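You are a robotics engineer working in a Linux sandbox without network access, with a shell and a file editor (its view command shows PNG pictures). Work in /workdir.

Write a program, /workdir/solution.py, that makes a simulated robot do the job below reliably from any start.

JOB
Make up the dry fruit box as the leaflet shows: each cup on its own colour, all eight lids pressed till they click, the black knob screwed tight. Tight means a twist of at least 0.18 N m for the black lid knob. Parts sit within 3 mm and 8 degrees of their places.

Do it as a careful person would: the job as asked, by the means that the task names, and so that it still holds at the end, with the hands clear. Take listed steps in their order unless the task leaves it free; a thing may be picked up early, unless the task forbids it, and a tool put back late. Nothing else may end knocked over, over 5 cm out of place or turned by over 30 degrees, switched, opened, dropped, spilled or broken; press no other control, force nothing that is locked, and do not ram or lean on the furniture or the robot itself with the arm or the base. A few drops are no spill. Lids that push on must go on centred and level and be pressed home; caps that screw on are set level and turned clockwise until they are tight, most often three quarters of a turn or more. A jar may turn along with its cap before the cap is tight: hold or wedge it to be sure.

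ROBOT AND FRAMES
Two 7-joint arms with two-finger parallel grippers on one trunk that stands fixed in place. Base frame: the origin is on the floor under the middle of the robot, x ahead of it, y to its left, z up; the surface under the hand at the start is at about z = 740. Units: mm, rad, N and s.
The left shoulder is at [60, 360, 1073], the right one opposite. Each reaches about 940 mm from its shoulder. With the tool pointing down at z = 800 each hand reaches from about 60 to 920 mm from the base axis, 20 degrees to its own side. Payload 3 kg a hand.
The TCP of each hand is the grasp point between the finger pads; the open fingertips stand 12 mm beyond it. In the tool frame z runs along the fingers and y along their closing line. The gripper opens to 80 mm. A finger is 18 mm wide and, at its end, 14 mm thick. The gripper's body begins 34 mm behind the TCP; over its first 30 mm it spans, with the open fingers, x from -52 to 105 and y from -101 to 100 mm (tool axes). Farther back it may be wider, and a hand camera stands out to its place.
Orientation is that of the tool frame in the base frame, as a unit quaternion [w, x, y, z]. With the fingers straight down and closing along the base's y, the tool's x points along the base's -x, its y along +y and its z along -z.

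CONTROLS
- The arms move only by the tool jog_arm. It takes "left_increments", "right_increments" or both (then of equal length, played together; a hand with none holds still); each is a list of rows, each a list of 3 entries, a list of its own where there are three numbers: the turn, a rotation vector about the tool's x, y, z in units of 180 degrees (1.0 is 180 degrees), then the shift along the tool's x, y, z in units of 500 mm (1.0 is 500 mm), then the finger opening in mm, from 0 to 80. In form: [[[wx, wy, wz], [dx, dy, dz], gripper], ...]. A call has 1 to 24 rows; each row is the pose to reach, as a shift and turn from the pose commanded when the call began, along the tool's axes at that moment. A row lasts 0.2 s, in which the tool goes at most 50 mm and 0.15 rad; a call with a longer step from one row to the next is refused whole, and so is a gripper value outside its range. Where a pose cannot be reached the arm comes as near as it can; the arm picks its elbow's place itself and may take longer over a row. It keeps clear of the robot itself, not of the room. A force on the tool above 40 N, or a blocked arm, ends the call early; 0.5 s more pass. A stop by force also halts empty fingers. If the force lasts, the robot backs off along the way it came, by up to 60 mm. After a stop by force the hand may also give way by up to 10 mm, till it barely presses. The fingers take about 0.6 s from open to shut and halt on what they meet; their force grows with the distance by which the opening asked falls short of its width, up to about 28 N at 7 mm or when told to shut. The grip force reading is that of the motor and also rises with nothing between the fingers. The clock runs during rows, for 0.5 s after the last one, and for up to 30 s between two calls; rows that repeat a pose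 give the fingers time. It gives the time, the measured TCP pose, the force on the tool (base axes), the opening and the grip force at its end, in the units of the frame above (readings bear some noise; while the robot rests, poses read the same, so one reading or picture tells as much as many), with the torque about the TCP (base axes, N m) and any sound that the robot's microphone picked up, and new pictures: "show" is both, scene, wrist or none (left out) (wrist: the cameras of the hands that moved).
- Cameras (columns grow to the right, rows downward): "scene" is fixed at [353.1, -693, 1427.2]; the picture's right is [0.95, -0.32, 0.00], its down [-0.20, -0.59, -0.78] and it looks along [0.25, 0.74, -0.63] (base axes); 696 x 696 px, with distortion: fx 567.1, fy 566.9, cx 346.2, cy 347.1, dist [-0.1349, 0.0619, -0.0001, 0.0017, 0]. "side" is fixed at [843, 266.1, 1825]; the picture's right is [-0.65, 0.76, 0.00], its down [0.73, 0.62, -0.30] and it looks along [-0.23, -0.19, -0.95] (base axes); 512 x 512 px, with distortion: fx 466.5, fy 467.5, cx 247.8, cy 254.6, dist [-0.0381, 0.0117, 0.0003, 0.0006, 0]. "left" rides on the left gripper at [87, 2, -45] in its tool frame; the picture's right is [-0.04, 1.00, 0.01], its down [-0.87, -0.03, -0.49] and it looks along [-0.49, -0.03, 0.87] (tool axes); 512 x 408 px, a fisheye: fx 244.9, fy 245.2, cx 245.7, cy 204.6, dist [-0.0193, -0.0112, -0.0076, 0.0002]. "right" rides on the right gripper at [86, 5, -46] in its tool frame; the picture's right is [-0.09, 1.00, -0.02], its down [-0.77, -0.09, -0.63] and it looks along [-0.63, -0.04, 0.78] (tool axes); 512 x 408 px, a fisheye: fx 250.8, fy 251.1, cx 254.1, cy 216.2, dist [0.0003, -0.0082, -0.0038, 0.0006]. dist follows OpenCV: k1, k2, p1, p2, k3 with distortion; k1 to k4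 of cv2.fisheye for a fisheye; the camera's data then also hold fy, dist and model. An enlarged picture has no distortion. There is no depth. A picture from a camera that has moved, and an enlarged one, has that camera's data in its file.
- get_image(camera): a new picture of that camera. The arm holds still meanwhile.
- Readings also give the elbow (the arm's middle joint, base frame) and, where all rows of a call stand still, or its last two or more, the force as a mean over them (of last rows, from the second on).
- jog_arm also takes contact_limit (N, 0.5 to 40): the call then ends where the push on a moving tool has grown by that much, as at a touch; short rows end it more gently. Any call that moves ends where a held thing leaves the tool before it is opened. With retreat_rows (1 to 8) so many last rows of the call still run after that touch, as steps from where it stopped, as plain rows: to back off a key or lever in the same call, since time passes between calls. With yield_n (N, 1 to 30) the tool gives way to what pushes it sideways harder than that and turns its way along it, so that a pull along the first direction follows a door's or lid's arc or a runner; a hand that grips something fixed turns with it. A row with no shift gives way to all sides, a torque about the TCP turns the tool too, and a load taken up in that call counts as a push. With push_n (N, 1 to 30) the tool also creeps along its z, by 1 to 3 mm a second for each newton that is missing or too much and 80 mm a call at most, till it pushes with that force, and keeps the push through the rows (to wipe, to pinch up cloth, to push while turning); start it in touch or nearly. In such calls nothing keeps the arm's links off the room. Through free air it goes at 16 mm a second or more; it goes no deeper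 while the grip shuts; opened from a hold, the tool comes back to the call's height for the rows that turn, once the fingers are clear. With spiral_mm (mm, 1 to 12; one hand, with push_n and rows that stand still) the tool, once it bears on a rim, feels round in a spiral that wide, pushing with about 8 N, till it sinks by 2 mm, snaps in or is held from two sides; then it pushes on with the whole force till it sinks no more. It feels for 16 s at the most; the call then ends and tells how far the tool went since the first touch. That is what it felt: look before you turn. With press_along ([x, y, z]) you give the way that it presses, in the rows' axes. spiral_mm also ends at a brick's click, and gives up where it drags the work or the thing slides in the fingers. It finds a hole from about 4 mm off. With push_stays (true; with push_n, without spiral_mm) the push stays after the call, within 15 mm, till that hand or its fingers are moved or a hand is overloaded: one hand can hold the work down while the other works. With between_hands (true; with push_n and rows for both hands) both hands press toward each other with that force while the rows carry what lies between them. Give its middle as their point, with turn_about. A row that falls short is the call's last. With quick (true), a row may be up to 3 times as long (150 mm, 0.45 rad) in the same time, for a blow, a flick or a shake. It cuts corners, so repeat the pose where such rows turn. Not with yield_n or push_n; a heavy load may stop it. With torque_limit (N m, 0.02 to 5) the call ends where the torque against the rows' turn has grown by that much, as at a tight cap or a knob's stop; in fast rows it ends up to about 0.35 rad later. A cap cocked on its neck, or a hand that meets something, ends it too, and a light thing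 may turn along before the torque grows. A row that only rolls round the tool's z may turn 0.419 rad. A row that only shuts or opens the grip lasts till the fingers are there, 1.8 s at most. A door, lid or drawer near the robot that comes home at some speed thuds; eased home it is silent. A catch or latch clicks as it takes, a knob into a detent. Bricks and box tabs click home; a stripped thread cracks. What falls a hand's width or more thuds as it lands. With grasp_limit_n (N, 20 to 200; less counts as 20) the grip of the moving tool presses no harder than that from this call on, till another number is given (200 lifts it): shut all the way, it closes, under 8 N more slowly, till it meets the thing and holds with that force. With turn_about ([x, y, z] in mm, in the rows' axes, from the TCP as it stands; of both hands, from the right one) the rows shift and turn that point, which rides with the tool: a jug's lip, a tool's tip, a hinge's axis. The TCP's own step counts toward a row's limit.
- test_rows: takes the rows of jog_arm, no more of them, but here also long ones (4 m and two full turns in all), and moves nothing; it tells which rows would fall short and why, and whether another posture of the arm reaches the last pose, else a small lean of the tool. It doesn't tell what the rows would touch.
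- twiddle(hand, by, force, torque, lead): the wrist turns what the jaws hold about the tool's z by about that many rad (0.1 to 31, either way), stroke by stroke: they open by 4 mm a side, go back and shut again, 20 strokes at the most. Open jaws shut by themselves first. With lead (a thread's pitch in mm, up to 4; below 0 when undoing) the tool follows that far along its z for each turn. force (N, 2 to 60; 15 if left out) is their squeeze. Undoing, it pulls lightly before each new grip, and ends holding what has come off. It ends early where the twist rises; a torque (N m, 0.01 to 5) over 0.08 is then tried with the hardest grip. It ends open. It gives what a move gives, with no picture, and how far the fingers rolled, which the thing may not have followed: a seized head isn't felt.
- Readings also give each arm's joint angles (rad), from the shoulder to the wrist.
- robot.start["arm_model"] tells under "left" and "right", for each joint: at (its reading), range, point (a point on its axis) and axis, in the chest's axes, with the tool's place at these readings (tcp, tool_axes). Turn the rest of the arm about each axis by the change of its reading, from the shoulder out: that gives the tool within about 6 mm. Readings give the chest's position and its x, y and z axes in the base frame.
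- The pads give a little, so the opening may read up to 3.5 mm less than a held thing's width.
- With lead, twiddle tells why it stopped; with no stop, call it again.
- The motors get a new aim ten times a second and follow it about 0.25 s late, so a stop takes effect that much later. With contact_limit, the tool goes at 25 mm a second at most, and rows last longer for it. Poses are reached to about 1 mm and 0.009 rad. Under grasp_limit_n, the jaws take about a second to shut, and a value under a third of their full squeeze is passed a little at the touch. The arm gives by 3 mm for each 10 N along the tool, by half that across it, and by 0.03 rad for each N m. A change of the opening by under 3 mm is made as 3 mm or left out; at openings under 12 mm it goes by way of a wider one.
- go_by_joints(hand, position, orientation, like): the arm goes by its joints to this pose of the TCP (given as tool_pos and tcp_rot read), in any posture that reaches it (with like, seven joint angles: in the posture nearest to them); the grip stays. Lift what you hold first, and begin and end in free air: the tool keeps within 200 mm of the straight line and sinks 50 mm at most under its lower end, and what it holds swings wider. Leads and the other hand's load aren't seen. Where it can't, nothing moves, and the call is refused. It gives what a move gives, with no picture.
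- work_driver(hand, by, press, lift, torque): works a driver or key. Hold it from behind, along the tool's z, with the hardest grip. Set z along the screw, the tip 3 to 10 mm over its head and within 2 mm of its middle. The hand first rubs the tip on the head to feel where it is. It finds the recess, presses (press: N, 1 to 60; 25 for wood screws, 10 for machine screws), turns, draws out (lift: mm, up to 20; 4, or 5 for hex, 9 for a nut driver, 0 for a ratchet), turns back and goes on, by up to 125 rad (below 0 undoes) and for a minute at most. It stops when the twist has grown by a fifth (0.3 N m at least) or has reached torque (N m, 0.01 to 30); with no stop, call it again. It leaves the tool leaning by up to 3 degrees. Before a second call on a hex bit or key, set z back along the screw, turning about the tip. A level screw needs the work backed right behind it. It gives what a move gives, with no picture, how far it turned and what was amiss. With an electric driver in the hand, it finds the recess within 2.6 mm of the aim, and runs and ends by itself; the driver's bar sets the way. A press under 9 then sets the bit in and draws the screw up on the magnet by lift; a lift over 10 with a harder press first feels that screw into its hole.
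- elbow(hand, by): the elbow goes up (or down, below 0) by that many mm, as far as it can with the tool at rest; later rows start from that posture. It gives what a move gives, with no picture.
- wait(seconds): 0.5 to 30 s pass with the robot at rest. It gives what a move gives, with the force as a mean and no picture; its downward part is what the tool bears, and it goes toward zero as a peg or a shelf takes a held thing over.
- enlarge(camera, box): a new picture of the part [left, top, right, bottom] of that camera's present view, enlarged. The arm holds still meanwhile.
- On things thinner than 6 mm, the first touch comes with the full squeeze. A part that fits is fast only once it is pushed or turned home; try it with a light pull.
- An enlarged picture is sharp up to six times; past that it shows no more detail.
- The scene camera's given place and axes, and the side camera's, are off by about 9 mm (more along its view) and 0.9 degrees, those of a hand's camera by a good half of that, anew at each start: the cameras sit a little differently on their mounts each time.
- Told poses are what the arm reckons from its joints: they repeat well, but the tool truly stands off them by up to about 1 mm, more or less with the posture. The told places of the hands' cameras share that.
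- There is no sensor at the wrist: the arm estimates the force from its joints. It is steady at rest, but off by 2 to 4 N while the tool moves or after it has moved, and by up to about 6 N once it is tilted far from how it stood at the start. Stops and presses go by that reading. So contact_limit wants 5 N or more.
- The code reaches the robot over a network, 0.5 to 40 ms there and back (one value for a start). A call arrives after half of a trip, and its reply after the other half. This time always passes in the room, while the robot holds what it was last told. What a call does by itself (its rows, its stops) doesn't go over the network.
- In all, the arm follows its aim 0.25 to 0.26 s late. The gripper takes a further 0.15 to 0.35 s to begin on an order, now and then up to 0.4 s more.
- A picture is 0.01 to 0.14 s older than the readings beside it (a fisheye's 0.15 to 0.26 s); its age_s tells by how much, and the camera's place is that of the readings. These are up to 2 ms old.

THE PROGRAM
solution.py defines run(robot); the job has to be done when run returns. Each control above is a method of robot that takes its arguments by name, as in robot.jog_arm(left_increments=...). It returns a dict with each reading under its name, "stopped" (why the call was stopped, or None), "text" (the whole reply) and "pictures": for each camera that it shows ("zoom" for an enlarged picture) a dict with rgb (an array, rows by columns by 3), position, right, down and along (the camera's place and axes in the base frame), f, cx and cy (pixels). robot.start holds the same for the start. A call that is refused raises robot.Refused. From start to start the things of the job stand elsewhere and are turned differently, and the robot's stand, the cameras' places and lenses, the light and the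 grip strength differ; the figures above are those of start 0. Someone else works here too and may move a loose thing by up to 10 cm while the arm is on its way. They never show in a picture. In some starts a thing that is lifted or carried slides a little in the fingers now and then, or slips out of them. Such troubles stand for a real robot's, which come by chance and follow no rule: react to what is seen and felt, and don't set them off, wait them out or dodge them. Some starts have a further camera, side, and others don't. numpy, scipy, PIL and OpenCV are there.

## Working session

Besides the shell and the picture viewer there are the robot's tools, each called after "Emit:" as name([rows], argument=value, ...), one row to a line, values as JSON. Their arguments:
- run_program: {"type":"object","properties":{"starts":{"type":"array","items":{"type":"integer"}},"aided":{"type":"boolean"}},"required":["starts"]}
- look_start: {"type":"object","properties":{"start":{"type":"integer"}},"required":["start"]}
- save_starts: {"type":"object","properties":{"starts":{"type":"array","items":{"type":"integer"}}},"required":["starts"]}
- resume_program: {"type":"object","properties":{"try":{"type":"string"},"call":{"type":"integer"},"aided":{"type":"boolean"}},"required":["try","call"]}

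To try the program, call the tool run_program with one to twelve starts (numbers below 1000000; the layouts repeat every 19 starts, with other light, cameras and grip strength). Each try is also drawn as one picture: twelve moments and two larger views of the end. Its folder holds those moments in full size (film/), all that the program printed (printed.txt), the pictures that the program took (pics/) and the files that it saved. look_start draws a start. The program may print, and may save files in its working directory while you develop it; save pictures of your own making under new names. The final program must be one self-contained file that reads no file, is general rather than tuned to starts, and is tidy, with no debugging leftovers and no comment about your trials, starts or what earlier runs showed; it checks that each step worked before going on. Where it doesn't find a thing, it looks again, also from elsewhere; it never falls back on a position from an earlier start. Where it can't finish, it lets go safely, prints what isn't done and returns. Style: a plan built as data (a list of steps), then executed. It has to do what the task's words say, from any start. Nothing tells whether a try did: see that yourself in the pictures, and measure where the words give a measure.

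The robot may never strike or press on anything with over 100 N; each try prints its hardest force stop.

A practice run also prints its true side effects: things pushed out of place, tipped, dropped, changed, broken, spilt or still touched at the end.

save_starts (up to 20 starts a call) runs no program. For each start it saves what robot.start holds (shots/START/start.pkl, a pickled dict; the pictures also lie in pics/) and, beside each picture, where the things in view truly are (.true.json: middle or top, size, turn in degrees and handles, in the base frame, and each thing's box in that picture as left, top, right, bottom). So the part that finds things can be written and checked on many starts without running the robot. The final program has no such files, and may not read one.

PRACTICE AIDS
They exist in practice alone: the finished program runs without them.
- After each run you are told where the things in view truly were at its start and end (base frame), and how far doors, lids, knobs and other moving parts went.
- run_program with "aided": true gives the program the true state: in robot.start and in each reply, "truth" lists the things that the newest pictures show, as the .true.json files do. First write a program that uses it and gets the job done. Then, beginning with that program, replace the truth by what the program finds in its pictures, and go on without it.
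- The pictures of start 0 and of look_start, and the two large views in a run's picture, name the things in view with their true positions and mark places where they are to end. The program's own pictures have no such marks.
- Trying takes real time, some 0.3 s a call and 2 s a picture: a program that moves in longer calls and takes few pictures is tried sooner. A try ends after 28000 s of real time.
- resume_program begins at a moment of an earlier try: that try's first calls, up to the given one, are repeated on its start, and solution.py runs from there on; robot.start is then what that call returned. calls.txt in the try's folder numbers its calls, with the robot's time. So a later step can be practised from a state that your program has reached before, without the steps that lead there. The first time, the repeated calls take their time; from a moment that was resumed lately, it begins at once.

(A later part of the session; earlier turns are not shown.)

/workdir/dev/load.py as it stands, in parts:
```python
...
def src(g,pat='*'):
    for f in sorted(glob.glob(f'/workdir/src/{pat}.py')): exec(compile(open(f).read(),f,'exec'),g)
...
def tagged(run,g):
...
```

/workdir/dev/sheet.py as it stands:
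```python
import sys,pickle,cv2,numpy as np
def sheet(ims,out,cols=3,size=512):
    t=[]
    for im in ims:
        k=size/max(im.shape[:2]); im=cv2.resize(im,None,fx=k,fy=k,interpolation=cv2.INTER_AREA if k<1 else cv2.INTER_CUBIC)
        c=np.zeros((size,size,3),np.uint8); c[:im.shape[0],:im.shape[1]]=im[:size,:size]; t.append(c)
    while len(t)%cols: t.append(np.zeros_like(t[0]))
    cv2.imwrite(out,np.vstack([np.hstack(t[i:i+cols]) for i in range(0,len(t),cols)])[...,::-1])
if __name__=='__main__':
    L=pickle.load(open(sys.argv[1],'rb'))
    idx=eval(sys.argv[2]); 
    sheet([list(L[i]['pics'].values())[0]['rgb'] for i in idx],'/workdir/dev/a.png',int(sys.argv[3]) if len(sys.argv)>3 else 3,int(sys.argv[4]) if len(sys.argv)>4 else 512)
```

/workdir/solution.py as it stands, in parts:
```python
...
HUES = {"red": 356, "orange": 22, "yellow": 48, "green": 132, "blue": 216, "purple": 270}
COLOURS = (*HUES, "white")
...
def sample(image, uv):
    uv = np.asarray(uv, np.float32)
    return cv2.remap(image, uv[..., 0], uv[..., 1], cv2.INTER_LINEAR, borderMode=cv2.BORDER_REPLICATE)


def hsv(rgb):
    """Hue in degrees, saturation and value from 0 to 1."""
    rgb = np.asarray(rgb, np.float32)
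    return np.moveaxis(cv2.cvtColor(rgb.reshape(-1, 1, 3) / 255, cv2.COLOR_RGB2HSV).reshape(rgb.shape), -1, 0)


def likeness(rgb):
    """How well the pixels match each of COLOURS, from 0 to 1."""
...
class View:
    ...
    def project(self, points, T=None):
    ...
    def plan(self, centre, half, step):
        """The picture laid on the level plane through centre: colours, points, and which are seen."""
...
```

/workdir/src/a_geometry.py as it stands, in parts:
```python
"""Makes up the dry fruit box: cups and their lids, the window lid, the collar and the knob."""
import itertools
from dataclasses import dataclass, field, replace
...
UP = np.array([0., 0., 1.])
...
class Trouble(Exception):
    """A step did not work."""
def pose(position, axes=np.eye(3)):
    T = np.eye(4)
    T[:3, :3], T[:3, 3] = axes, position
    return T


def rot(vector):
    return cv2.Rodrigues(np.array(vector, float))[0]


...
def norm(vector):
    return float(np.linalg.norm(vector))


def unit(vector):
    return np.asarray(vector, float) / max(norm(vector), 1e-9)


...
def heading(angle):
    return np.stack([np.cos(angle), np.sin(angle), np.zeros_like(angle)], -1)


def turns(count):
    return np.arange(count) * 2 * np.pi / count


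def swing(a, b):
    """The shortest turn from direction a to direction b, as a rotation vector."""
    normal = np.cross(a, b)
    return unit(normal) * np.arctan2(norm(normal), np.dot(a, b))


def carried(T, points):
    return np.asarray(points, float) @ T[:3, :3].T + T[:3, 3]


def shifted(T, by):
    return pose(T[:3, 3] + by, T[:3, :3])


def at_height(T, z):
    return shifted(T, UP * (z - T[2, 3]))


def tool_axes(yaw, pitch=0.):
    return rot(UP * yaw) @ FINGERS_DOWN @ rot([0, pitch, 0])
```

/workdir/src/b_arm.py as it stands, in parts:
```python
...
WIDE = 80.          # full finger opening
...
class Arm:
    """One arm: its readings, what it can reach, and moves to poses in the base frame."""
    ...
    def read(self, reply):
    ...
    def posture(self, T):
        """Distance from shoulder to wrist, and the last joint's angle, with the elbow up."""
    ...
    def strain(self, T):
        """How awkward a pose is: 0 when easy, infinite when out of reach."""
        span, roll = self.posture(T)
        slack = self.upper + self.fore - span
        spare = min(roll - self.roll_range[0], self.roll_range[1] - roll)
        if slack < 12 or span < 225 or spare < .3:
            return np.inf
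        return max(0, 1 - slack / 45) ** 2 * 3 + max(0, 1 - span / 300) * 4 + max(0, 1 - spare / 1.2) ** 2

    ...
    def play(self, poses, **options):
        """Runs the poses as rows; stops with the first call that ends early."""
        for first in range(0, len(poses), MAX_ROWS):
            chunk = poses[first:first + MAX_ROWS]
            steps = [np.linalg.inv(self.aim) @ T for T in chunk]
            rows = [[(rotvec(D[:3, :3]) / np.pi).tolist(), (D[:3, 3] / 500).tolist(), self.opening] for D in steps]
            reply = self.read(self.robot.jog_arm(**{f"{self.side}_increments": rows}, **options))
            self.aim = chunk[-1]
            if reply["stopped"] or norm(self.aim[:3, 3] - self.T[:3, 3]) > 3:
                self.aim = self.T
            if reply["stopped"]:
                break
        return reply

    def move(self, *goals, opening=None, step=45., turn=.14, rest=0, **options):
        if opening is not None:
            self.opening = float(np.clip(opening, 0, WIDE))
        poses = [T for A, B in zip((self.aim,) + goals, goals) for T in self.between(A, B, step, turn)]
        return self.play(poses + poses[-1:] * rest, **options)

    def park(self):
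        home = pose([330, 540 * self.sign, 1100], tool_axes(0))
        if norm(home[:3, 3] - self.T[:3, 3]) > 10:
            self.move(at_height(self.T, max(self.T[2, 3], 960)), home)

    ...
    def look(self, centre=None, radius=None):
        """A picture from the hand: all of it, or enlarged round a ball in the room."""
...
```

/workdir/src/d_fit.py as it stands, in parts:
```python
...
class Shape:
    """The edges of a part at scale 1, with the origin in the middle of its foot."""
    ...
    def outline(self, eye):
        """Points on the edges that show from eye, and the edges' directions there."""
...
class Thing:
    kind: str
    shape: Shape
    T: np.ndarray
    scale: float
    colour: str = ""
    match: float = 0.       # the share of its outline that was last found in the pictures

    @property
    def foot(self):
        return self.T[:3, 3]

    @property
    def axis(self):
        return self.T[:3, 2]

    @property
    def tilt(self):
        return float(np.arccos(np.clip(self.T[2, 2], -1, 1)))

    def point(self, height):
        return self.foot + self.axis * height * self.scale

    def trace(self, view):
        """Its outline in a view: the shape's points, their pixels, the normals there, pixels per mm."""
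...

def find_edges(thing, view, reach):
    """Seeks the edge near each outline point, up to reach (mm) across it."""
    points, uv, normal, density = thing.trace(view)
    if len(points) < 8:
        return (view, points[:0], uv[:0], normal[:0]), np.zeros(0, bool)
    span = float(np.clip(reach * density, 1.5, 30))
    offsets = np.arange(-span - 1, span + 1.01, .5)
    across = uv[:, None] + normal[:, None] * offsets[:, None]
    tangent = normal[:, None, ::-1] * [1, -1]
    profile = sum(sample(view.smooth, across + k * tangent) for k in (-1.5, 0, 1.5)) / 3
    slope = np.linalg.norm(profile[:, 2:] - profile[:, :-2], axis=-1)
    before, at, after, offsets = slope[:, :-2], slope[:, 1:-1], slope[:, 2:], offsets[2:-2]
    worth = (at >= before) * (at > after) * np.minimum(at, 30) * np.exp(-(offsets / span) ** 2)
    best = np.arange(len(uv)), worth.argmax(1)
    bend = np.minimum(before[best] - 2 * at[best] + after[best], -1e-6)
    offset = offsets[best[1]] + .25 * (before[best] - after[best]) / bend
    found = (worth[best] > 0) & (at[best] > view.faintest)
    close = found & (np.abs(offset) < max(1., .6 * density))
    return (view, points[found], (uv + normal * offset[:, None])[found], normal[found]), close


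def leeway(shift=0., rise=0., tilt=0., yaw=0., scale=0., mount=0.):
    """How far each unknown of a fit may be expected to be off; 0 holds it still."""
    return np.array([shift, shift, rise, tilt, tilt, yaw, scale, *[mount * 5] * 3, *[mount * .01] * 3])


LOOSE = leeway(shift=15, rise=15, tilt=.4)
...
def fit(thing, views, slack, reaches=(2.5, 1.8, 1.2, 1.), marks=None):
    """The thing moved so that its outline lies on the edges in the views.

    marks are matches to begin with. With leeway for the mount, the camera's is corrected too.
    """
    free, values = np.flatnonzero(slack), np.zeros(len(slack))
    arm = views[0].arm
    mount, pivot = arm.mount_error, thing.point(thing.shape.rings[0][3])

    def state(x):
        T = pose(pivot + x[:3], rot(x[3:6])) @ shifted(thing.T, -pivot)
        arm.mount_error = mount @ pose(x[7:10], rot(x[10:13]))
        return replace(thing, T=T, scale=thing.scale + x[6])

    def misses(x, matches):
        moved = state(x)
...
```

View /workdir/dev/a.png

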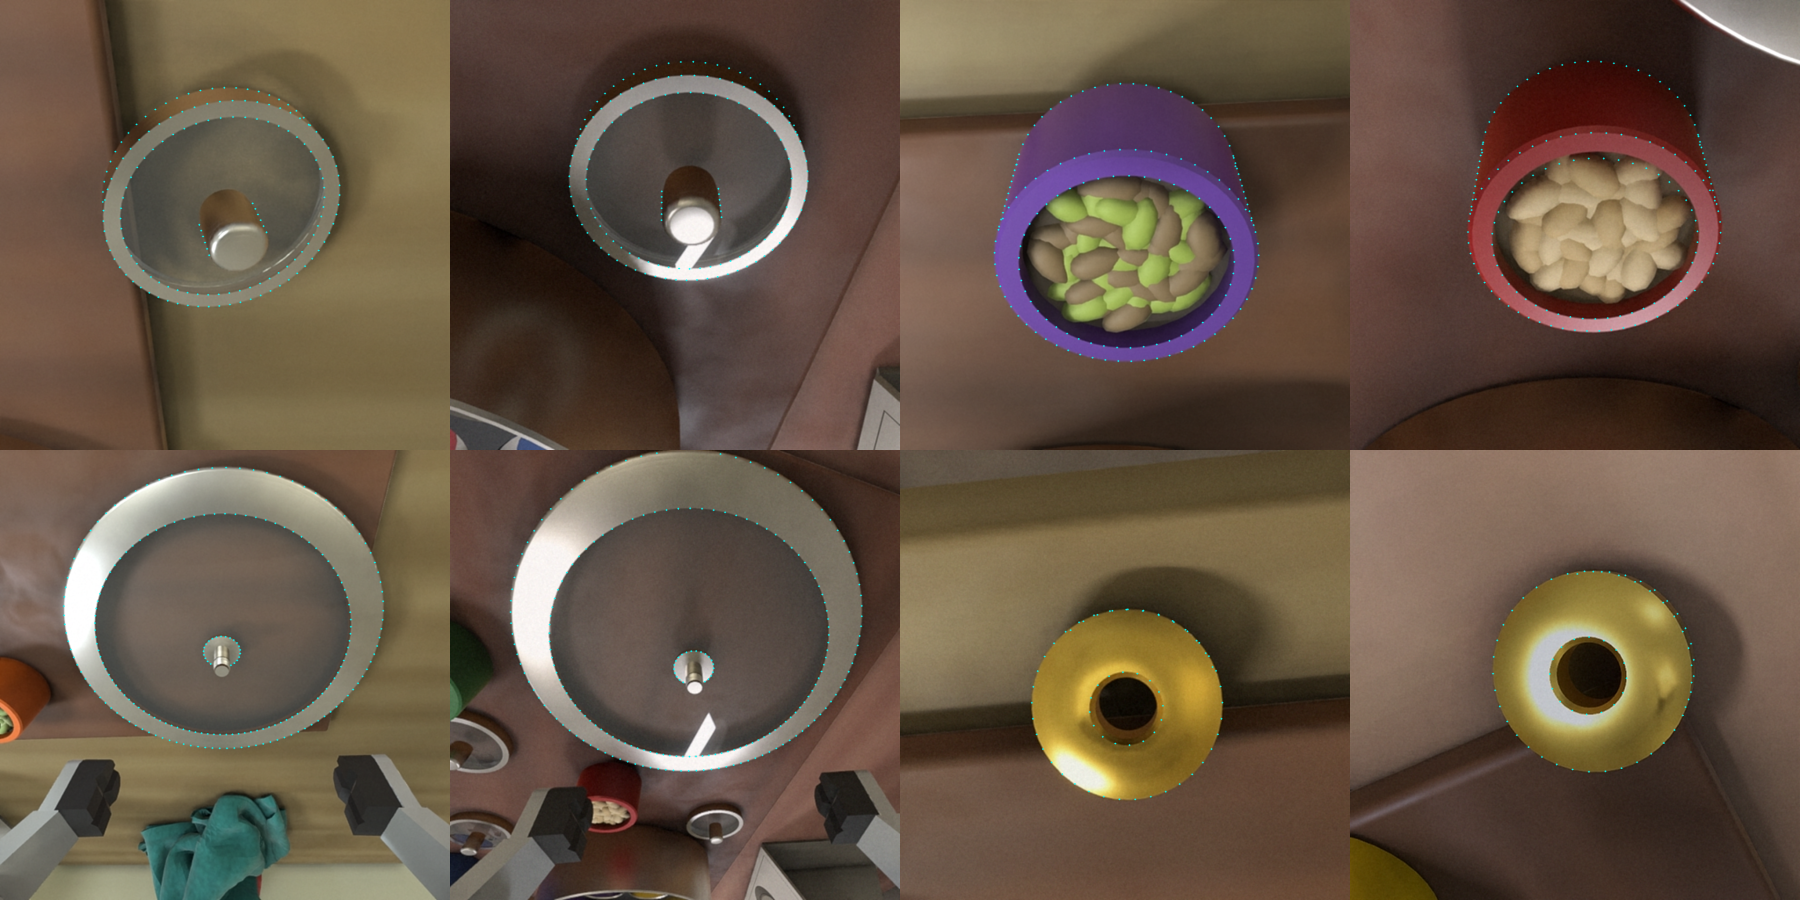

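```bash
cd /workdir && python - <<'E'
p='/workdir/src/d_fit.py'; s=open(p).read()
a=s.index("def find_edges"); b=s.index("def leeway")
s=s[:a]+'''def slopes_across(view, uv, normal, span):
    """How fast the colour changes along each normal, at offsets of up to span pixels."""
    offsets = np.arange(-span - 1, span + 1.01, .5)
    across = uv[:, None] + normal[:, None] * offsets[:, None]
    tangent = normal[:, None, ::-1] * [1, -1]
    profile = sum(sample(view.smooth, across + k * tangent) for k in (-1.5, 0, 1.5)) / 3
    slope = np.linalg.norm(profile[:, 2:] - profile[:, :-2], axis=-1)
    return slope[:, :-2], slope[:, 1:-1], slope[:, 2:], offsets[2:-2]


def find_edges(thing, view, reach):
    """Seeks the edge near each outline point, up to reach (mm) across it."""
    points, uv, normal, density = thing.trace(view)
    if len(points) < 8:
        return (view, points[:0], uv[:0], normal[:0]), np.zeros(0, bool)
    span = float(np.clip(reach * density, 1.5, 30))
    before, at, after, offsets = slopes_across(view, uv, normal, span)
    worth = (at >= before) * (at > after) * np.minimum(at, 30) * np.exp(-(offsets / span) ** 2)
    best = np.arange(len(uv)), worth.argmax(1)
    bend = np.minimum(before[best] - 2 * at[best] + after[best], -1e-6)
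    offset = offsets[best[1]] + .25 * (before[best] - after[best]) / bend
    found = (worth[best] > 0) & (at[best] > view.faintest)
    close = found & (np.abs(offset) < max(.8, .5 * density))
    return (view, points[found], (uv + normal * offset[:, None])[found], normal[found]), close


def slide(thing, view, reach):
    """Shifts the thing level, by up to reach (mm), to where most edges lie under its outline."""
    points, uv, normal, density = thing.trace(view)
    if len(points) < 20:
        return replace(thing, match=0.)
    grid = np.linspace(-reach, reach, 13)
    shifts = np.array([(x, y, 0) for x in grid for y in grid])
    middle = thing.hub
    moves = (view.project(middle + shifts) - view.project(middle)) @ normal.T
    before, at, after, offsets = slopes_across(view, uv, normal, np.abs(moves).max() + 1)
    crests = ((at >= before) * (at > after) * at ** 2 / (at ** 2 + (2 * view.faintest) ** 2)).astype(np.float32)
    width = 2 * int(max(1, density * reach / 6)) + 1
    crests = cv2.blur(cv2.dilate(crests, np.ones((1, width))), (width, 1))
    columns = np.clip(np.round((moves - offsets[0]) * 2).astype(int), 0, len(offsets) - 1)
    scores = crests[np.arange(len(uv)), columns].mean(1)
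    return replace(thing, T=shifted(thing.T, shifts[scores.argmax()]), match=float(scores.max()))


'''+s[b:]
s=s.replace("""    def point(self, height):""","""    @property
    def hub(self):
        \"\"\"The point of its axis at the height of its first ring.\"\"\"
        return self.point(self.shape.rings[0][3])

    def point(self, height):""").replace("thing.point(thing.shape.rings[0][3])","thing.hub")
s+='''def settle(thing, view, axes, slack=LOOSE, reach=8.):
    """The best fit near the thing's place, trying each of the given directions for its axis."""
    tries = []
    for axis in axes:
        T = pose(thing.hub, rot(swing(thing.axis, axis))) @ shifted(thing.T, -thing.hub)
        tries.append(slide(replace(thing, T=T), view, reach))
    tries = [slide(guess, view, 3.) for guess in tries[:1] + sorted(tries[1:], key=lambda t: -t.match)[:4]]
    return max((fit(guess, [view], slack) for guess in tries), key=lambda t: t.match)


def leanings(axis, tilts, count):
    """The axis itself, and directions round it at the given tilts."""
    turn = rot(swing(UP, axis))
    return [axis] + [turn @ (UP * np.cos(tilt) + heading(a) * np.sin(tilt)) for tilt in tilts for a in turns(count)]


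'''
open(p,'w').write(s)
p='/workdir/src/b_arm.py'; s=open(p).read()
s=s.replace("""            self.aim = chunk[-1]
            if reply["stopped"] or norm(self.aim[:3, 3] - self.T[:3, 3]) > 3:
                self.aim = self.T
            if reply["stopped"]:
                break
""","""            self.aim = chunk[-1]
            if reply["stopped"] or "out of reach" in reply["text"]:
                self.aim = self.T
                break
""").replace("slack < 12","slack < 16")
open(p,'w').write(s)
E
cat > src/e_parts.py <<'E'
# ---------------------------------------------------------------- the parts (mm, at scale 1)

SEAT_PITCH = 61.
SEATS = np.vstack([[0, 0, 0], SEAT_PITCH * heading(turns(6))])
SEAT_DISC = 20.5        # radius of a seat's coloured disc
SEAT_DEPTH = 10.
BOX_FLOOR = 3.          # the seats' height over the board
BOX_RADIUS = 95.2
BOX_RIM = 55.5          # over the seats
BOARD = 12.             # the board's thickness


@dataclass(frozen=True)
class Kind:
    shape: Shape
    bulk: tuple             # (radius, top): cylinders that enclose it
    width: float            # where the fingers take it
    hold: tuple             # the heights between which they take it


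KINDS = {
    "cup": Kind(Shape(((0, 0, 21.5, 33.5), (0, 0, 26.5, 32.5), (0, 0, 26.5, 1.5)),
                      ((0, 0, 26.5, 1.5, 32.5),), ((26.5, 2, 32),)), ((26.5, 33.5),), 53., (22.5, 33.5)),
    "lid": Kind(Shape(((0, 0, 29.5, 8.5), (0, 0, 25.5, 8.5), (0, 0, 6.6, 23.)),
                      ((0, 0, 7, 8.5, 23.),), ((7, 9, 22),)), ((29.5, 8.5), (7, 24)), 14., (10.5, 24)),
    "cover": Kind(Shape(((0, 0, 81, 11), (0, 0, 99.6, 10.4), (0, 0, 12, 11.1)),
                        ((0, 0, 5, 11.1, 33),)), ((100, 11), (5, 33)), 10., (13, 24)),
    "collar": Kind(Shape(((0, 0, 17, 9), (0, 0, 6.45, 12), (0, 0, 17, 0)),
                         ((0, 0, 17, 0, 9),), ((17, 1, 8),)), ((17, 12),), 34., (1.5, 9)),
    "knob": Kind(Shape(((0, 0, 17.5, 27), (0, 0, 17.5, 15), (0, 0, 10, 0)),
                       ((0, 0, 17.5, 15, 27), (0, 0, 10, 0, 15)), ((17.5, 15, 27), (10, 0, 12))), ((17.5, 30),), 35., (14, 28)),
}


def box_shape(filling):
    """The box with what its seats hold so far: None, "cup" or "lid" for each."""
    rings, solids = [(0, 0, BOX_RADIUS, BOX_RIM)], []
    for (x, y, _), content in zip(SEATS, filling):
        if content is None:
            rings.append((x, y, SEAT_DISC, 0))
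        elif content == "cup":
            rings += [(x, y, radius, height) for _, _, radius, height in KINDS["cup"].shape.rings[:2]]
            solids.append((x, y, 26.5, 0, 32.5))
        else:
            rings += [(x, y, radius, LID_ON_CUP + height) for _, _, radius, height in KINDS["lid"].shape.rings[:2]]
            solids += [(x, y, 29, 0, LID_ON_CUP + 8.5), (x, y, 7, 0, LID_ON_CUP + 24)]
    return Shape(tuple(rings), tuple(solids), mouth=(BOX_RADIUS - 3, BOX_RIM))


LID_ON_CUP = 27.


E
cat > src/f_bench.py <<'E'
# ---------------------------------------------------------------- finding things

def spot_seats(view, centre, half):
    """Finds the ring of coloured seats: a score of up to 7, each seat's middle, and its colour."""
    step = 3.
    rgb, points, seen = view.plan(centre, half, step)
    tints = likeness(rgb) * seen
    discs = np.array([cv2.blur(tint, (11, 11)) for tint in tints])
    best = (-1.,)
    for yaw in np.linspace(-np.pi / 6, np.pi / 6, 12, endpoint=False):
        cells = np.round(SEATS @ rot(UP * yaw).T / step).astype(int)
        under = np.array([np.roll(discs, (-j, -i), (1, 2)) for i, j, _ in cells])
        score = np.minimum(under.max(0).sum(0), under.max(1).sum(0))
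        j, i = np.unravel_index(score.argmax(), score.shape)
        if score[j, i] > best[0]:
            best = score[j, i], points[j, i] + cells * step, under[:, :, j, i]
    score, middles, table = best
    colours = linear_sum_assignment(-table)[1]
    for middle, colour in zip(middles, colours):
        for _ in range(3):
            weights = tints[colour] ** 2 * (np.linalg.norm(points - middle, axis=-1) < 27)
            middle += np.tensordot(weights, points - middle, 2) / (weights.sum() + 1e-3)
    return score, middles, [COLOURS[colour] for colour in colours]


def disc_mean(image, radius):
    size = 2 * int(round(radius)) + 1
    kernel = cv2.getStructuringElement(cv2.MORPH_ELLIPSE, (size, size)).astype(np.float32)
    return cv2.filter2D(np.asarray(image, np.float32), -1, kernel / kernel.sum())


def blackness(rgb):
    return np.clip((26 - np.ptp(rgb, axis=-1)) / 14, 0, 1) * np.clip((125 - rgb.max(-1)) / 50, 0, 1)


def ring_score(rgb, seen, radii):
    """For each pixel, the share of the rings round it (radii in pixels) on which an edge lies."""
    dy, dx = np.gradient(rgb, axis=(0, 1))
    power = (dx ** 2 + dy ** 2).sum(-1) + 1e-6
    score = np.zeros(seen.shape, np.float32)
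    angles = turns(32)[:16]
    for angle in angles:
        c, s = np.cos(angle), np.sin(angle)
        along = ((c * dx + s * dy) ** 2).sum(-1)
        edge = cv2.dilate((seen * (along / power) ** 4 * along / (along + 25)).astype(np.float32), np.ones((2, 2)))
        for radius in (*radii, *-np.array(radii)):
            score += np.roll(edge, (round(radius * s), round(radius * c)), (0, 1))
    return score / (2 * len(radii) * len(angles))


def tint_of(thing, view):
    """The middle colour of the thing's top face, between its first two rings."""
    (*_, inner, low), (*_, outer, high) = thing.shape.rings[:2]
    ring = (inner + outer) / 2 * heading(turns(40)) + UP * (low + high) / 2
    if thing.kind == "knob":
        ring *= [.55, .55, 1]
    return np.median(sample(view.smooth, view.project(carried(thing.T, ring * thing.scale))[None])[0], 0)


def colour_name(rgb):
    hue, saturation, _ = hsv(rgb)
    if saturation < .27:
        return "white"
    return min(HUES, key=lambda name: abs((hue - HUES[name] + 180) % 360 - 180))


class Bench:
    """What is known of the box, the loose parts and their surroundings."""

    GOOD = {"cup": .68, "lid": .68, "cover": .6, "collar": .68, "knob": .6}

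    def __init__(self, arms):
        self.arms = arms
        self.box = None
        self.seat_colours = []
        self.filling = [None] * 7
        self.loose = []
        self.backdrop = np.zeros((0, 4))

    @property
    def scale(self):
        return self.box.scale

    @property
    def board(self):
        return self.box.foot[2] - BOX_FLOOR * self.scale

    def use(self, arm):
        for other in self.arms:
            if other is not arm:
                other.park()
        return arm

    def nearest_arms(self, point):
        return sorted(self.arms, key=lambda arm: norm(arm.shoulder - point))

    def viewpoints(self, arm, target, distances, slants, rays=(.3,)):
        """Reachable poses from which the hand's camera has the target in view."""
        for distance, slant, ray, yaw in itertools.product(distances, slants, rays, turns(12)):
            for side in turns(8 if slant else 1):
                back = UP * np.cos(slant) + heading(side) * np.sin(slant)
                axes = tool_axes(yaw)
                axes = rot(swing(axes @ [-np.sin(ray), 0, np.cos(ray)], -back)) @ axes
                T = pose(target + distance * back - axes @ arm.mount[:3, 3], axes)
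                ahead, _, above = T[:3, 3] - target
                if axes[2, 2] < -.82 and above > 140 + 2 * max(ahead, 0) and arm.strain(T) < .6:
                    yield T

    def look_down(self, target, height=370., radius=230., arm=None, slants=(0., .2, .4, .6)):
        """An enlarged picture of a place from as straight above it as an arm can get."""
        for slant, arm in itertools.product(slants, [arm] if arm else self.nearest_arms(target)):
            poses = list(self.viewpoints(arm, target, [height], [slant]))
            if poses:
                goal = min(poses, key=lambda T: arm.strain(T) + .2 * abs(arm.posture(T)[1] - arm.roll))
                self.use(arm).move(at_height(arm.aim, max(arm.aim[2, 3], self.level + 150)), goal, opening=WIDE, rest=1)
                return arm.look(target, radius) if radius else arm.look()
        raise Trouble("no arm can look at a place that it has to see")

    # -- the box and the cameras

    def find_box(self):
        self.level = 755.
        for x, y in ((640, 90), (640, -150), (620, 300), (480, 0), (780, 0)):
            target = np.array([x, y, self.level])
            score, middles, colours = spot_seats(self.look_down(target, 400, None), target, 330)
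            print('box score', score)  #dev
            if score > 4.5:
                break
        else:
            raise Trouble("the box is not to be seen")
        self.seat_colours = colours
        x, y, _ = middles[1] - middles[4]
        guess = Thing("box", Shape(box_shape(self.filling).rings[1:], mouth=(BOX_RADIUS - 3, BOX_RIM)),
                      pose(middles.mean(0), rot(UP * np.arctan2(y, x))), 1.)
        self.box = guess
        sights = {arm: self.circle_box(arm) for arm in self.arms}
        fits = [fit(guess, views, leeway(20, 15, 0, .2, .08, 1), (5, 4, 3, 2, 1.5, 1), marks) for views, marks in sights.values()]
        print([(f.foot.round(1), round(f.scale, 4), round(f.match, 2)) for f in fits])  #dev
        if min(box.match for box in fits) < .5:
            raise Trouble("the pictures of the box do not agree")
        scale, z = np.mean([(box.scale, box.foot[2]) for box in fits], 0)
        for box, (views, _) in zip(fits, sights.values()):
            self.box = fit(replace(box, T=at_height(box.T, z), scale=scale), views, leeway(5, 0, 0, .05, 0, 1), (4, 3, 2, 1, 1))
            print(self.box.foot, self.box.match, views[0].arm.mount_error[:3, 3])  #dev
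        self.level = self.board

    def circle_box(self, arm):
        """Pictures of the box from poses as unlike as can be, which tell how the camera is mounted."""
        centre = self.box.foot
        poses = list(self.viewpoints(arm, centre, (205, 270, 370), (0, .28, .55), (.15, .6)))
        if len(poses) < 6:
            raise Trouble("an arm cannot look into the box")
        traits = np.array([[*T[:3, 0], *3 * T[:3, 2], norm((T @ arm.mount)[:3, 3] - centre) / 80] for T in poses])
        chosen = [int(traits[:, -1].argmin())]
        while len(chosen) < 6:
            chosen.append(int(np.linalg.norm(traits[:, None] - traits[chosen], axis=-1).min(1).argmax()))
        views, marks = [], []
        for T in sorted((poses[i] for i in chosen), key=lambda T: -arm.posture(T)[1]):
            self.use(arm).move(T, rest=1)
            view = arm.look(centre + UP * 15, 115)
            score, middles, colours = spot_seats(view, centre, 150)
            print('cal', round(score, 1), round(norm(view.T[:3, 3] - centre)))  #dev
            if score > 4:
                seats = SEATS[[self.seat_colours.index(colour) for colour in colours]]
                views.append(view)
                marks += [(view, seats, view.project(middles), np.tile(normal, (7, 1))) for normal in np.eye(2)]
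        if len(views) < 4:
            raise Trouble("the box is hidden from a hand's camera")
        return views, marks

    # -- the loose parts

    def candidates(self, kind, view, centre, half):
        """Places near centre where a thing of this kind may be, the likeliest first."""
        step, rings = 2., KINDS[kind].shape.rings
        rgb, points, seen = view.plan(np.array([*centre[:2], self.board + rings[0][3] * self.scale - 3]), half, step)
        radii = [ring[2] * self.scale / step for ring in rings[:2]]
        if kind == "knob":
            black = blackness(rgb) * seen
            score = disc_mean(black, .8 * radii[0]) - .8 * disc_mean(black, 2 * radii[0]) + .15
        else:
            score = ring_score(rgb, seen, radii)
            if kind == "collar":
                score *= np.clip(3 * disc_mean(likeness(rgb)[COLOURS.index("yellow")], radii[0]), 0, 1)
        score = cv2.GaussianBlur(score, (0, 0), .8)
        peaks = (score == cv2.dilate(score, np.ones((15, 15)))) & (score > .36)
        return points[peaks][np.argsort(-score[peaks])]

    def examine(self, guess, view):
        """The thing as this view shows it near the guess, or None if it is not there."""
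        axes = leanings(UP, (.22, .45), 8)
        if guess.kind == "knob":
            axes += leanings(UP, (1.15,), 18)[1:]
        thing = settle(guess, view, [guess.axis] + axes, leeway(15, 6, .4))
        tint = tint_of(thing, view)
        thing.colour = colour_name(tint) if thing.kind == "cup" else ""
        looks_right = {"collar": colour_name(tint) in ("yellow", "orange"), "knob": blackness(tint) > .3,
                       "lid": hsv(tint)[1] < .4}.get(thing.kind, True)
        lies_low = -BOARD - 8 < thing.foot[2] - self.board < 16 and (thing.tilt < .65 or thing.kind == "knob")
        print('    ex', thing.kind, thing.colour, thing.foot.round(1), round(np.degrees(thing.tilt)), round(thing.match, 2), tint.round(), looks_right, lies_low)  #dev
        return thing if thing.match > self.GOOD[thing.kind] and looks_right and lies_low else None

    def taken(self, point, ignore=None):
        """Whether the box or a known thing stands at this place."""
        return norm((point - self.box.foot)[:2]) < BOX_RADIUS * self.scale + 5 or any(
            norm((point - thing.hub)[:2]) < KINDS[thing.kind].bulk[0][0] * self.scale + 5
            for thing in self.loose if thing is not ignore)

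    def scan(self, view, centre, half, wanted):
        """Adds the things that the view shows to the known ones; wanted lists (kind, colour)."""
        for kind in ("cover", "cup", "lid", "collar", "knob"):
            misses = 0
            if not any(kind == name for name, _ in self.lacking(wanted)):
                continue
            for point in self.candidates(kind, view, centre, half):
                if self.taken(point) or misses > 7:
                    continue
                guess = Thing(kind, KINDS[kind].shape, np.eye(4), self.scale)
                thing = self.examine(replace(guess, T=pose(point - guess.hub)), view)
                if thing and (kind, thing.colour) in self.lacking(wanted) and not self.taken(thing.hub):
                    self.loose.append(thing)
                else:
                    misses += 1

    def lacking(self, wanted):
        return Counter(wanted) - Counter((thing.kind, thing.colour) for thing in self.loose)

    def survey(self, wanted):
        """Looks over the table, from further places too while something wanted is not found."""
        first = [(-30, -120), (-40, -350), (-30, 120), (-40, 340)]
        further = [(x, y) for y in (460, 230, 0, -230, -460, -600) for x in (-170, 60)]
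        views = []
        for x, y in first + further:
            if len(views) >= len(first) and not self.lacking(wanted):
                break
            target = carried(self.box.T, [x, y, 0])
            views.append(self.look_down(target, *((370, 230) if (x, y) in first else (290, 160))))
            self.scan(views[-1], target, 300, wanted)
        return views


E
sed -i 's/^import itertools/import itertools\nfrom collections import Counter/' src/a_geometry.py
cat > dev/exp2.py <<'E'
def run(robot):
    arms=[Arm(robot,'left'),Arm(robot,'right')]
    b=Bench(arms); b.find_box()
    wanted=[('cup',c) for c in COLOURS]+[('lid','')]*7+[('cover',''),('collar','')]
    V=b.survey(wanted); print('LACK',b.lacking(wanted))
    for t in b.loose: print('FOUND',t.kind,t.colour,t.foot.round(1),round(np.degrees(t.tilt)),round(t.match,2))
    K=[p for v in V[1:2] for p in b.candidates('knob',v,v.T[:3,3],300) if not b.taken(p)]
    print('KNOBS',np.round(K))
    for P in (K[0]-UP*8,[t for t in b.loose if t.kind=='cover'][0].point(22)):
        a=b.use(b.nearest_arms(P)[0])
        for yw,pt,up,back in ((0,0,75,0),(0,-.2,45,70),(-1.3,-.2,45,60),(.9,0,60,20)):
            Rr=tool_axes(yw*a.sign,pt); T=pose(P+UP*up+back*unit(Rr[:,0]*[1,1,0]),Rr)
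            while a.strain(T)>2: T=shifted(T,-10*unit((P-a.shoulder)*[1,1,0]))
            a.move(at_height(a.T,max(a.T[2,3],900)),at_height(T,900),T,rest=1); print('CLOSE',P.round(1).tolist()); a.look(P,32)
E
cat src/[a-f]_*.py dev/exp2.py dev/rec.py > solution.py
```

```text
(no output)
```

Emit:
run_program(starts=[5,3])

```text
start 5: the program ran to its end; ended at 167 s after 83 calls; force stops 0; side effects: none; picture: runs/007_start5/film.png
truly, at the start (base frame, mm): red cashew cup middle [719.0, 301.0, 777.0], turned -160.0 degrees; blue almond cup middle [566.0, 127.0, 777.0], turned 4.0 degrees; yellow raisin cup middle [704.0, -198.0, 777.0], turned 56.0 degrees; purple pistachio cup middle [740.0, -116.0, 777.0], turned -36.0 degrees; orange cardamom cup middle [844.0, -235.0, 777.0], turned 107.0 degrees; green melon seed cup middle [622.0, 403.0, 777.0], turned -14.0 degrees; white date cup middle [732.0, -280.0, 765.0], turned 144.0 degrees; brass knob collar middle [553.0, -91.0, 767.0], turned -114.0 degrees; small clear cup lid middle [823.0, 253.0, 773.0], turned 81.0 degrees; small clear cup lid middle [620.0, 333.0, 773.0], turned -20.0 degrees; small clear cup lid middle [598.0, 479.0, 773.0], turned -112.0 degrees; small clear cup lid middle [743.0, -27.0, 773.0], turned 71.0 degrees; small clear cup lid middle [605.0, 13.0, 773.0], turned -17.0 degrees; small clear cup lid middle [605.0, 208.0, 773.0], turned -20.0 degrees; small clear cup lid middle [815.0, -54.0, 773.0], turned -132.0 degrees; large window lid middle [760.0, 431.0, 777.0], turned 43.0 degrees
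truly, at the end (base frame, mm): red cashew cup middle [719.0, 301.0, 777.0], turned -160.0 degrees; blue almond cup middle [566.0, 127.0, 777.0], turned 4.0 degrees; yellow raisin cup middle [704.0, -198.0, 777.0], turned 56.0 degrees; purple pistachio cup middle [740.0, -116.0, 777.0], turned -36.0 degrees; orange cardamom cup middle [844.0, -235.0, 777.0], turned 107.0 degrees; green melon seed cup middle [622.0, 403.0, 777.0], turned -14.0 degrees; white date cup middle [732.0, -280.0, 765.0], turned 144.0 degrees; brass knob collar middle [553.0, -91.0, 767.0], turned -114.0 degrees; small clear cup lid middle [823.0, 253.0, 773.0], turned 81.0 degrees; small clear cup lid middle [620.0, 333.0, 773.0], turned -20.0 degrees; small clear cup lid middle [598.0, 479.0, 773.0], turned -112.0 degrees; small clear cup lid middle [743.0, -27.0, 773.0], turned 71.0 degrees; small clear cup lid middle [605.0, 13.0, 773.0], turned -17.0 degrees; small clear cup lid middle [605.0, 208.0, 773.0], turned -20.0 degrees; small clear cup lid middle [815.0, -54.0, 773.0], turned -132.0 degrees; large window lid middle [760.0, 431.0, 777.0], turned 43.0 degrees

start 3: the program ran to its end; ended at 108 s after 57 calls; force stops 0; side effects: none; picture: runs/007_start3/film.png
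truly, at the start (base frame, mm): red cashew cup middle [717.0, -178.0, 762.0], turned 136.0 degrees; blue almond cup middle [372.0, 467.0, 762.0], turned -99.0 degrees; yellow raisin cup middle [511.0, -274.0, 762.0], turned 118.0 degrees; purple pistachio cup middle [440.0, -146.0, 762.0], turned 69.0 degrees; orange cardamom cup middle [582.0, -145.0, 762.0], turned 152.0 degrees; green melon seed cup middle [417.0, 43.0, 762.0], turned -49.0 degrees; white date cup middle [653.0, -136.0, 762.0], turned -91.0 degrees; brass knob collar middle [434.0, -314.0, 746.0], turned 88.0 degrees; small clear cup lid middle [602.0, 278.0, 757.0], turned -1.0 degrees; small clear cup lid middle [530.0, 271.0, 757.0], turned -121.0 degrees; small clear cup lid middle [601.0, -236.0, 757.0], turned -46.0 degrees; small clear cup lid middle [394.0, 339.0, 757.0], turned 37.0 degrees; small clear cup lid middle [443.0, 270.0, 757.0], turned 109.0 degrees; small clear cup lid middle [426.0, 198.0, 757.0], turned -10.0 degrees; small clear cup lid middle [620.0, -26.0, 757.0], turned -34.0 degrees; large window lid middle [546.0, 423.0, 761.0], turned 157.0 degrees
truly, at the end (base frame, mm): red cashew cup middle [717.0, -178.0, 762.0], turned 136.0 degrees; blue almond cup middle [372.0, 467.0, 762.0], turned -99.0 degrees; yellow raisin cup middle [511.0, -274.0, 762.0], turned 118.0 degrees; purple pistachio cup middle [440.0, -146.0, 762.0], turned 69.0 degrees; orange cardamom cup middle [582.0, -145.0, 762.0], turned 152.0 degrees; green melon seed cup middle [417.0, 43.0, 762.0], turned -49.0 degrees; white date cup middle [653.0, -136.0, 762.0], turned -91.0 degrees; brass knob collar middle [434.0, -314.0, 746.0], turned 88.0 degrees; small clear cup lid middle [602.0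, 278.0, 757.0], turned -1.0 degrees; small clear cup lid middle [530.0, 271.0, 757.0], turned -121.0 degrees; small clear cup lid middle [601.0, -236.0, 757.0], turned -46.0 degrees; small clear cup lid middle [394.0, 339.0, 757.0], turned 37.0 degrees; small clear cup lid middle [443.0, 270.0, 757.0], turned 109.0 degrees; small clear cup lid middle [426.0, 198.0, 757.0], turned -10.0 degrees; small clear cup lid middle [620.0, -26.0, 757.0], turned -34.0 degrees; large window lid middle [546.0, 423.0, 761.0], turned 157.0 degrees
```

```bash
cd /workdir; for s in 5 3; do grep . runs/007_start$s/printed.txt | grep -v -E '^  #|^cal|    ex' | cut -c1-150; done; grep -h -E "\['" runs/007*/printed.txt | cut -c1-250
cat > dev/g3.py <<'E'
from load import *
src(globals(),'[a-f]*')
o=[]
for r in ('007_start5','007_start3'):
    rec,A,V=tagged(r,globals())
    C=[v for v in V if v.tag.startswith('CLOSE')]; o+=[C[i].rgb for i in (0,1,2,3,5)]
sheet(o,'a.png',5,380)
E
cd dev; python g3.py
```

```text
box score 6.3053503
[(array([751.4, 141.5, 765.3]), np.float64(0.9576), 0.86), (array([751.7, 143.3, 762.8]), np.float64(0.963), 0.74)]
[751.45105048 141.35173679 764.0576609 ] 0.8240177089097952 [0.33643585 5.71629314 4.24859507]
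[751.54715443 143.22519928 764.0576609 ] 0.7691460055096419 [ 2.15197561 -4.15521913 -4.7701606 ]
LACK Counter({('lid', ''): 1})
FOUND cup yellow [ 706.  -199.5  756.9] 1 0.93
FOUND cup white [814.3 -56.3 761.7] 21 0.74
FOUND cup purple [ 741.2 -116.   755.7] 2 0.85
FOUND cup blue [562.7 127.1 758.2] 1 0.92
FOUND cup red [714.5 303.8 759.5] 1 0.92
FOUND lid  [601.2 208.2 759.8] 1 0.95
FOUND lid  [742.8 -26.2 758.6] 1 0.98
FOUND lid  [603.6  13.  759.1] 4 0.87
FOUND collar  [551.9 -93.5 758.7] 23 0.68
FOUND cup orange [ 845.1 -234.8  754.8] 0 0.97
FOUND cover  [757.3 436.2 756.7] 0 1.0
FOUND cup green [618.4 403.8 759.6] 0 0.77
FOUND lid  [617.4 333.4 759.8] 1 0.92
FOUND lid  [821.9 255.2 759.4] 1 1.0
FOUND lid  [592.4 480.6 759.1] 2 1.0
KNOBS [[ 573. -185.  784.]
 [ 511. -439.  784.]
 [ 933.   89.  784.]
 [ 509.  -83.  784.]
 [ 509. -199.  784.]
 [ 463. -447.  784.]
 [ 451. -197.  784.]
 [ 949. -449.  784.]
 [ 453.  -77.  784.]
 [ 511. -159.  784.]
 [ 407.  -93.  784.]
 [ 799. -449.  784.]
 [ 721. -449.  784.]
 [ 627. -449.  784.]
 [ 729. -285.  784.]
 [ 579. -449.  784.]
 [ 509. -277.  784.]
 [1007. -115.  784.]
 [ 485. -277.  784.]
 [ 565.   89.  784.]]
CLOSE [572.9, -185.0, 776.1]
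CLOSE [572.9, -185.0, 776.1]
CLOSE [572.9, -185.0, 776.1]
CLOSE [572.9, -185.0, 776.1]
CLOSE [757.3, 436.1, 777.9]
CLOSE [757.3, 436.1, 777.9]
CLOSE [757.3, 436.1, 777.9]
CLOSE [757.3, 436.1, 777.9]
cpu 10
box score 6.2012086
[(array([568.6, 119.2, 747.3]), np.float64(1.0505), 0.95), (array([568.7, 118.7, 747.9]), np.float64(1.0543), 0.84)]
[568.60040194 119.22277212 747.62390377] 0.9526659412404788 [8.44235566 1.04204598 3.65240068]
[568.84377226 118.79155969 747.62390377] 0.8287746170678337 [-1.82471031  1.06191723  0.6625826 ]
LACK Counter()
FOUND cup white [ 656.  -136.   741.4] 0 0.9
FOUND cup orange [ 584.2 -146.2  739.8] 1 0.94
FOUND cup purple [ 440.8 -146.9  741.4] 1 0.94
FOUND cup red [ 719.6 -178.1  741.7] 2 0.86
FOUND cup green [416.2  43.5 741.1] 1 0.81
FOUND cup yellow [ 513.1 -276.3  740.9] 0 0.94
FOUND lid  [425.5 200.  741.6] 0 0.96
FOUND lid  [ 603.4 -236.4  741.5] 0 0.88
FOUND lid  [621.5 -24.8 741.9] 1 0.95
FOUND lid  [442.  272.9 741.3] 0 0.97
FOUND lid  [529.3 274.  741.2] 0 0.82
FOUND lid  [602.7 281.4 741.5] 0 0.88
FOUND collar  [ 435.2 -311.7  741.4] 29 0.71
FOUND cover  [546.7 428.4 738.9] 0 0.99
FOUND cup blue [370.4 470.2 741. ] 0 0.95
FOUND lid  [393.3 340.6 741.6] 1 0.92
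KNOBS [[ 725. -386.  770.]
 [ 371. -218.  770.]
 [ 357. -102.  770.]
 [ 271.  -74.  770.]
 [ 679. -464.  770.]
 [ 295. -150.  770.]
 [ 491. -486.  770.]
 [ 639. -468.  770.]
 [ 591. -474.  770.]]
CLOSE [725.3, -385.7, 761.9]
CLOSE [725.3, -385.7, 761.9]
CLOSE [725.3, -385.7, 761.9]
CLOSE [725.3, -385.7, 761.9]
CLOSE [546.6, 428.5, 762.1]
CLOSE [546.6, 428.5, 762.1]
CLOSE [546.6, 428.5, 762.1]
CLOSE [546.6, 428.5, 762.1]
cpu 5
```

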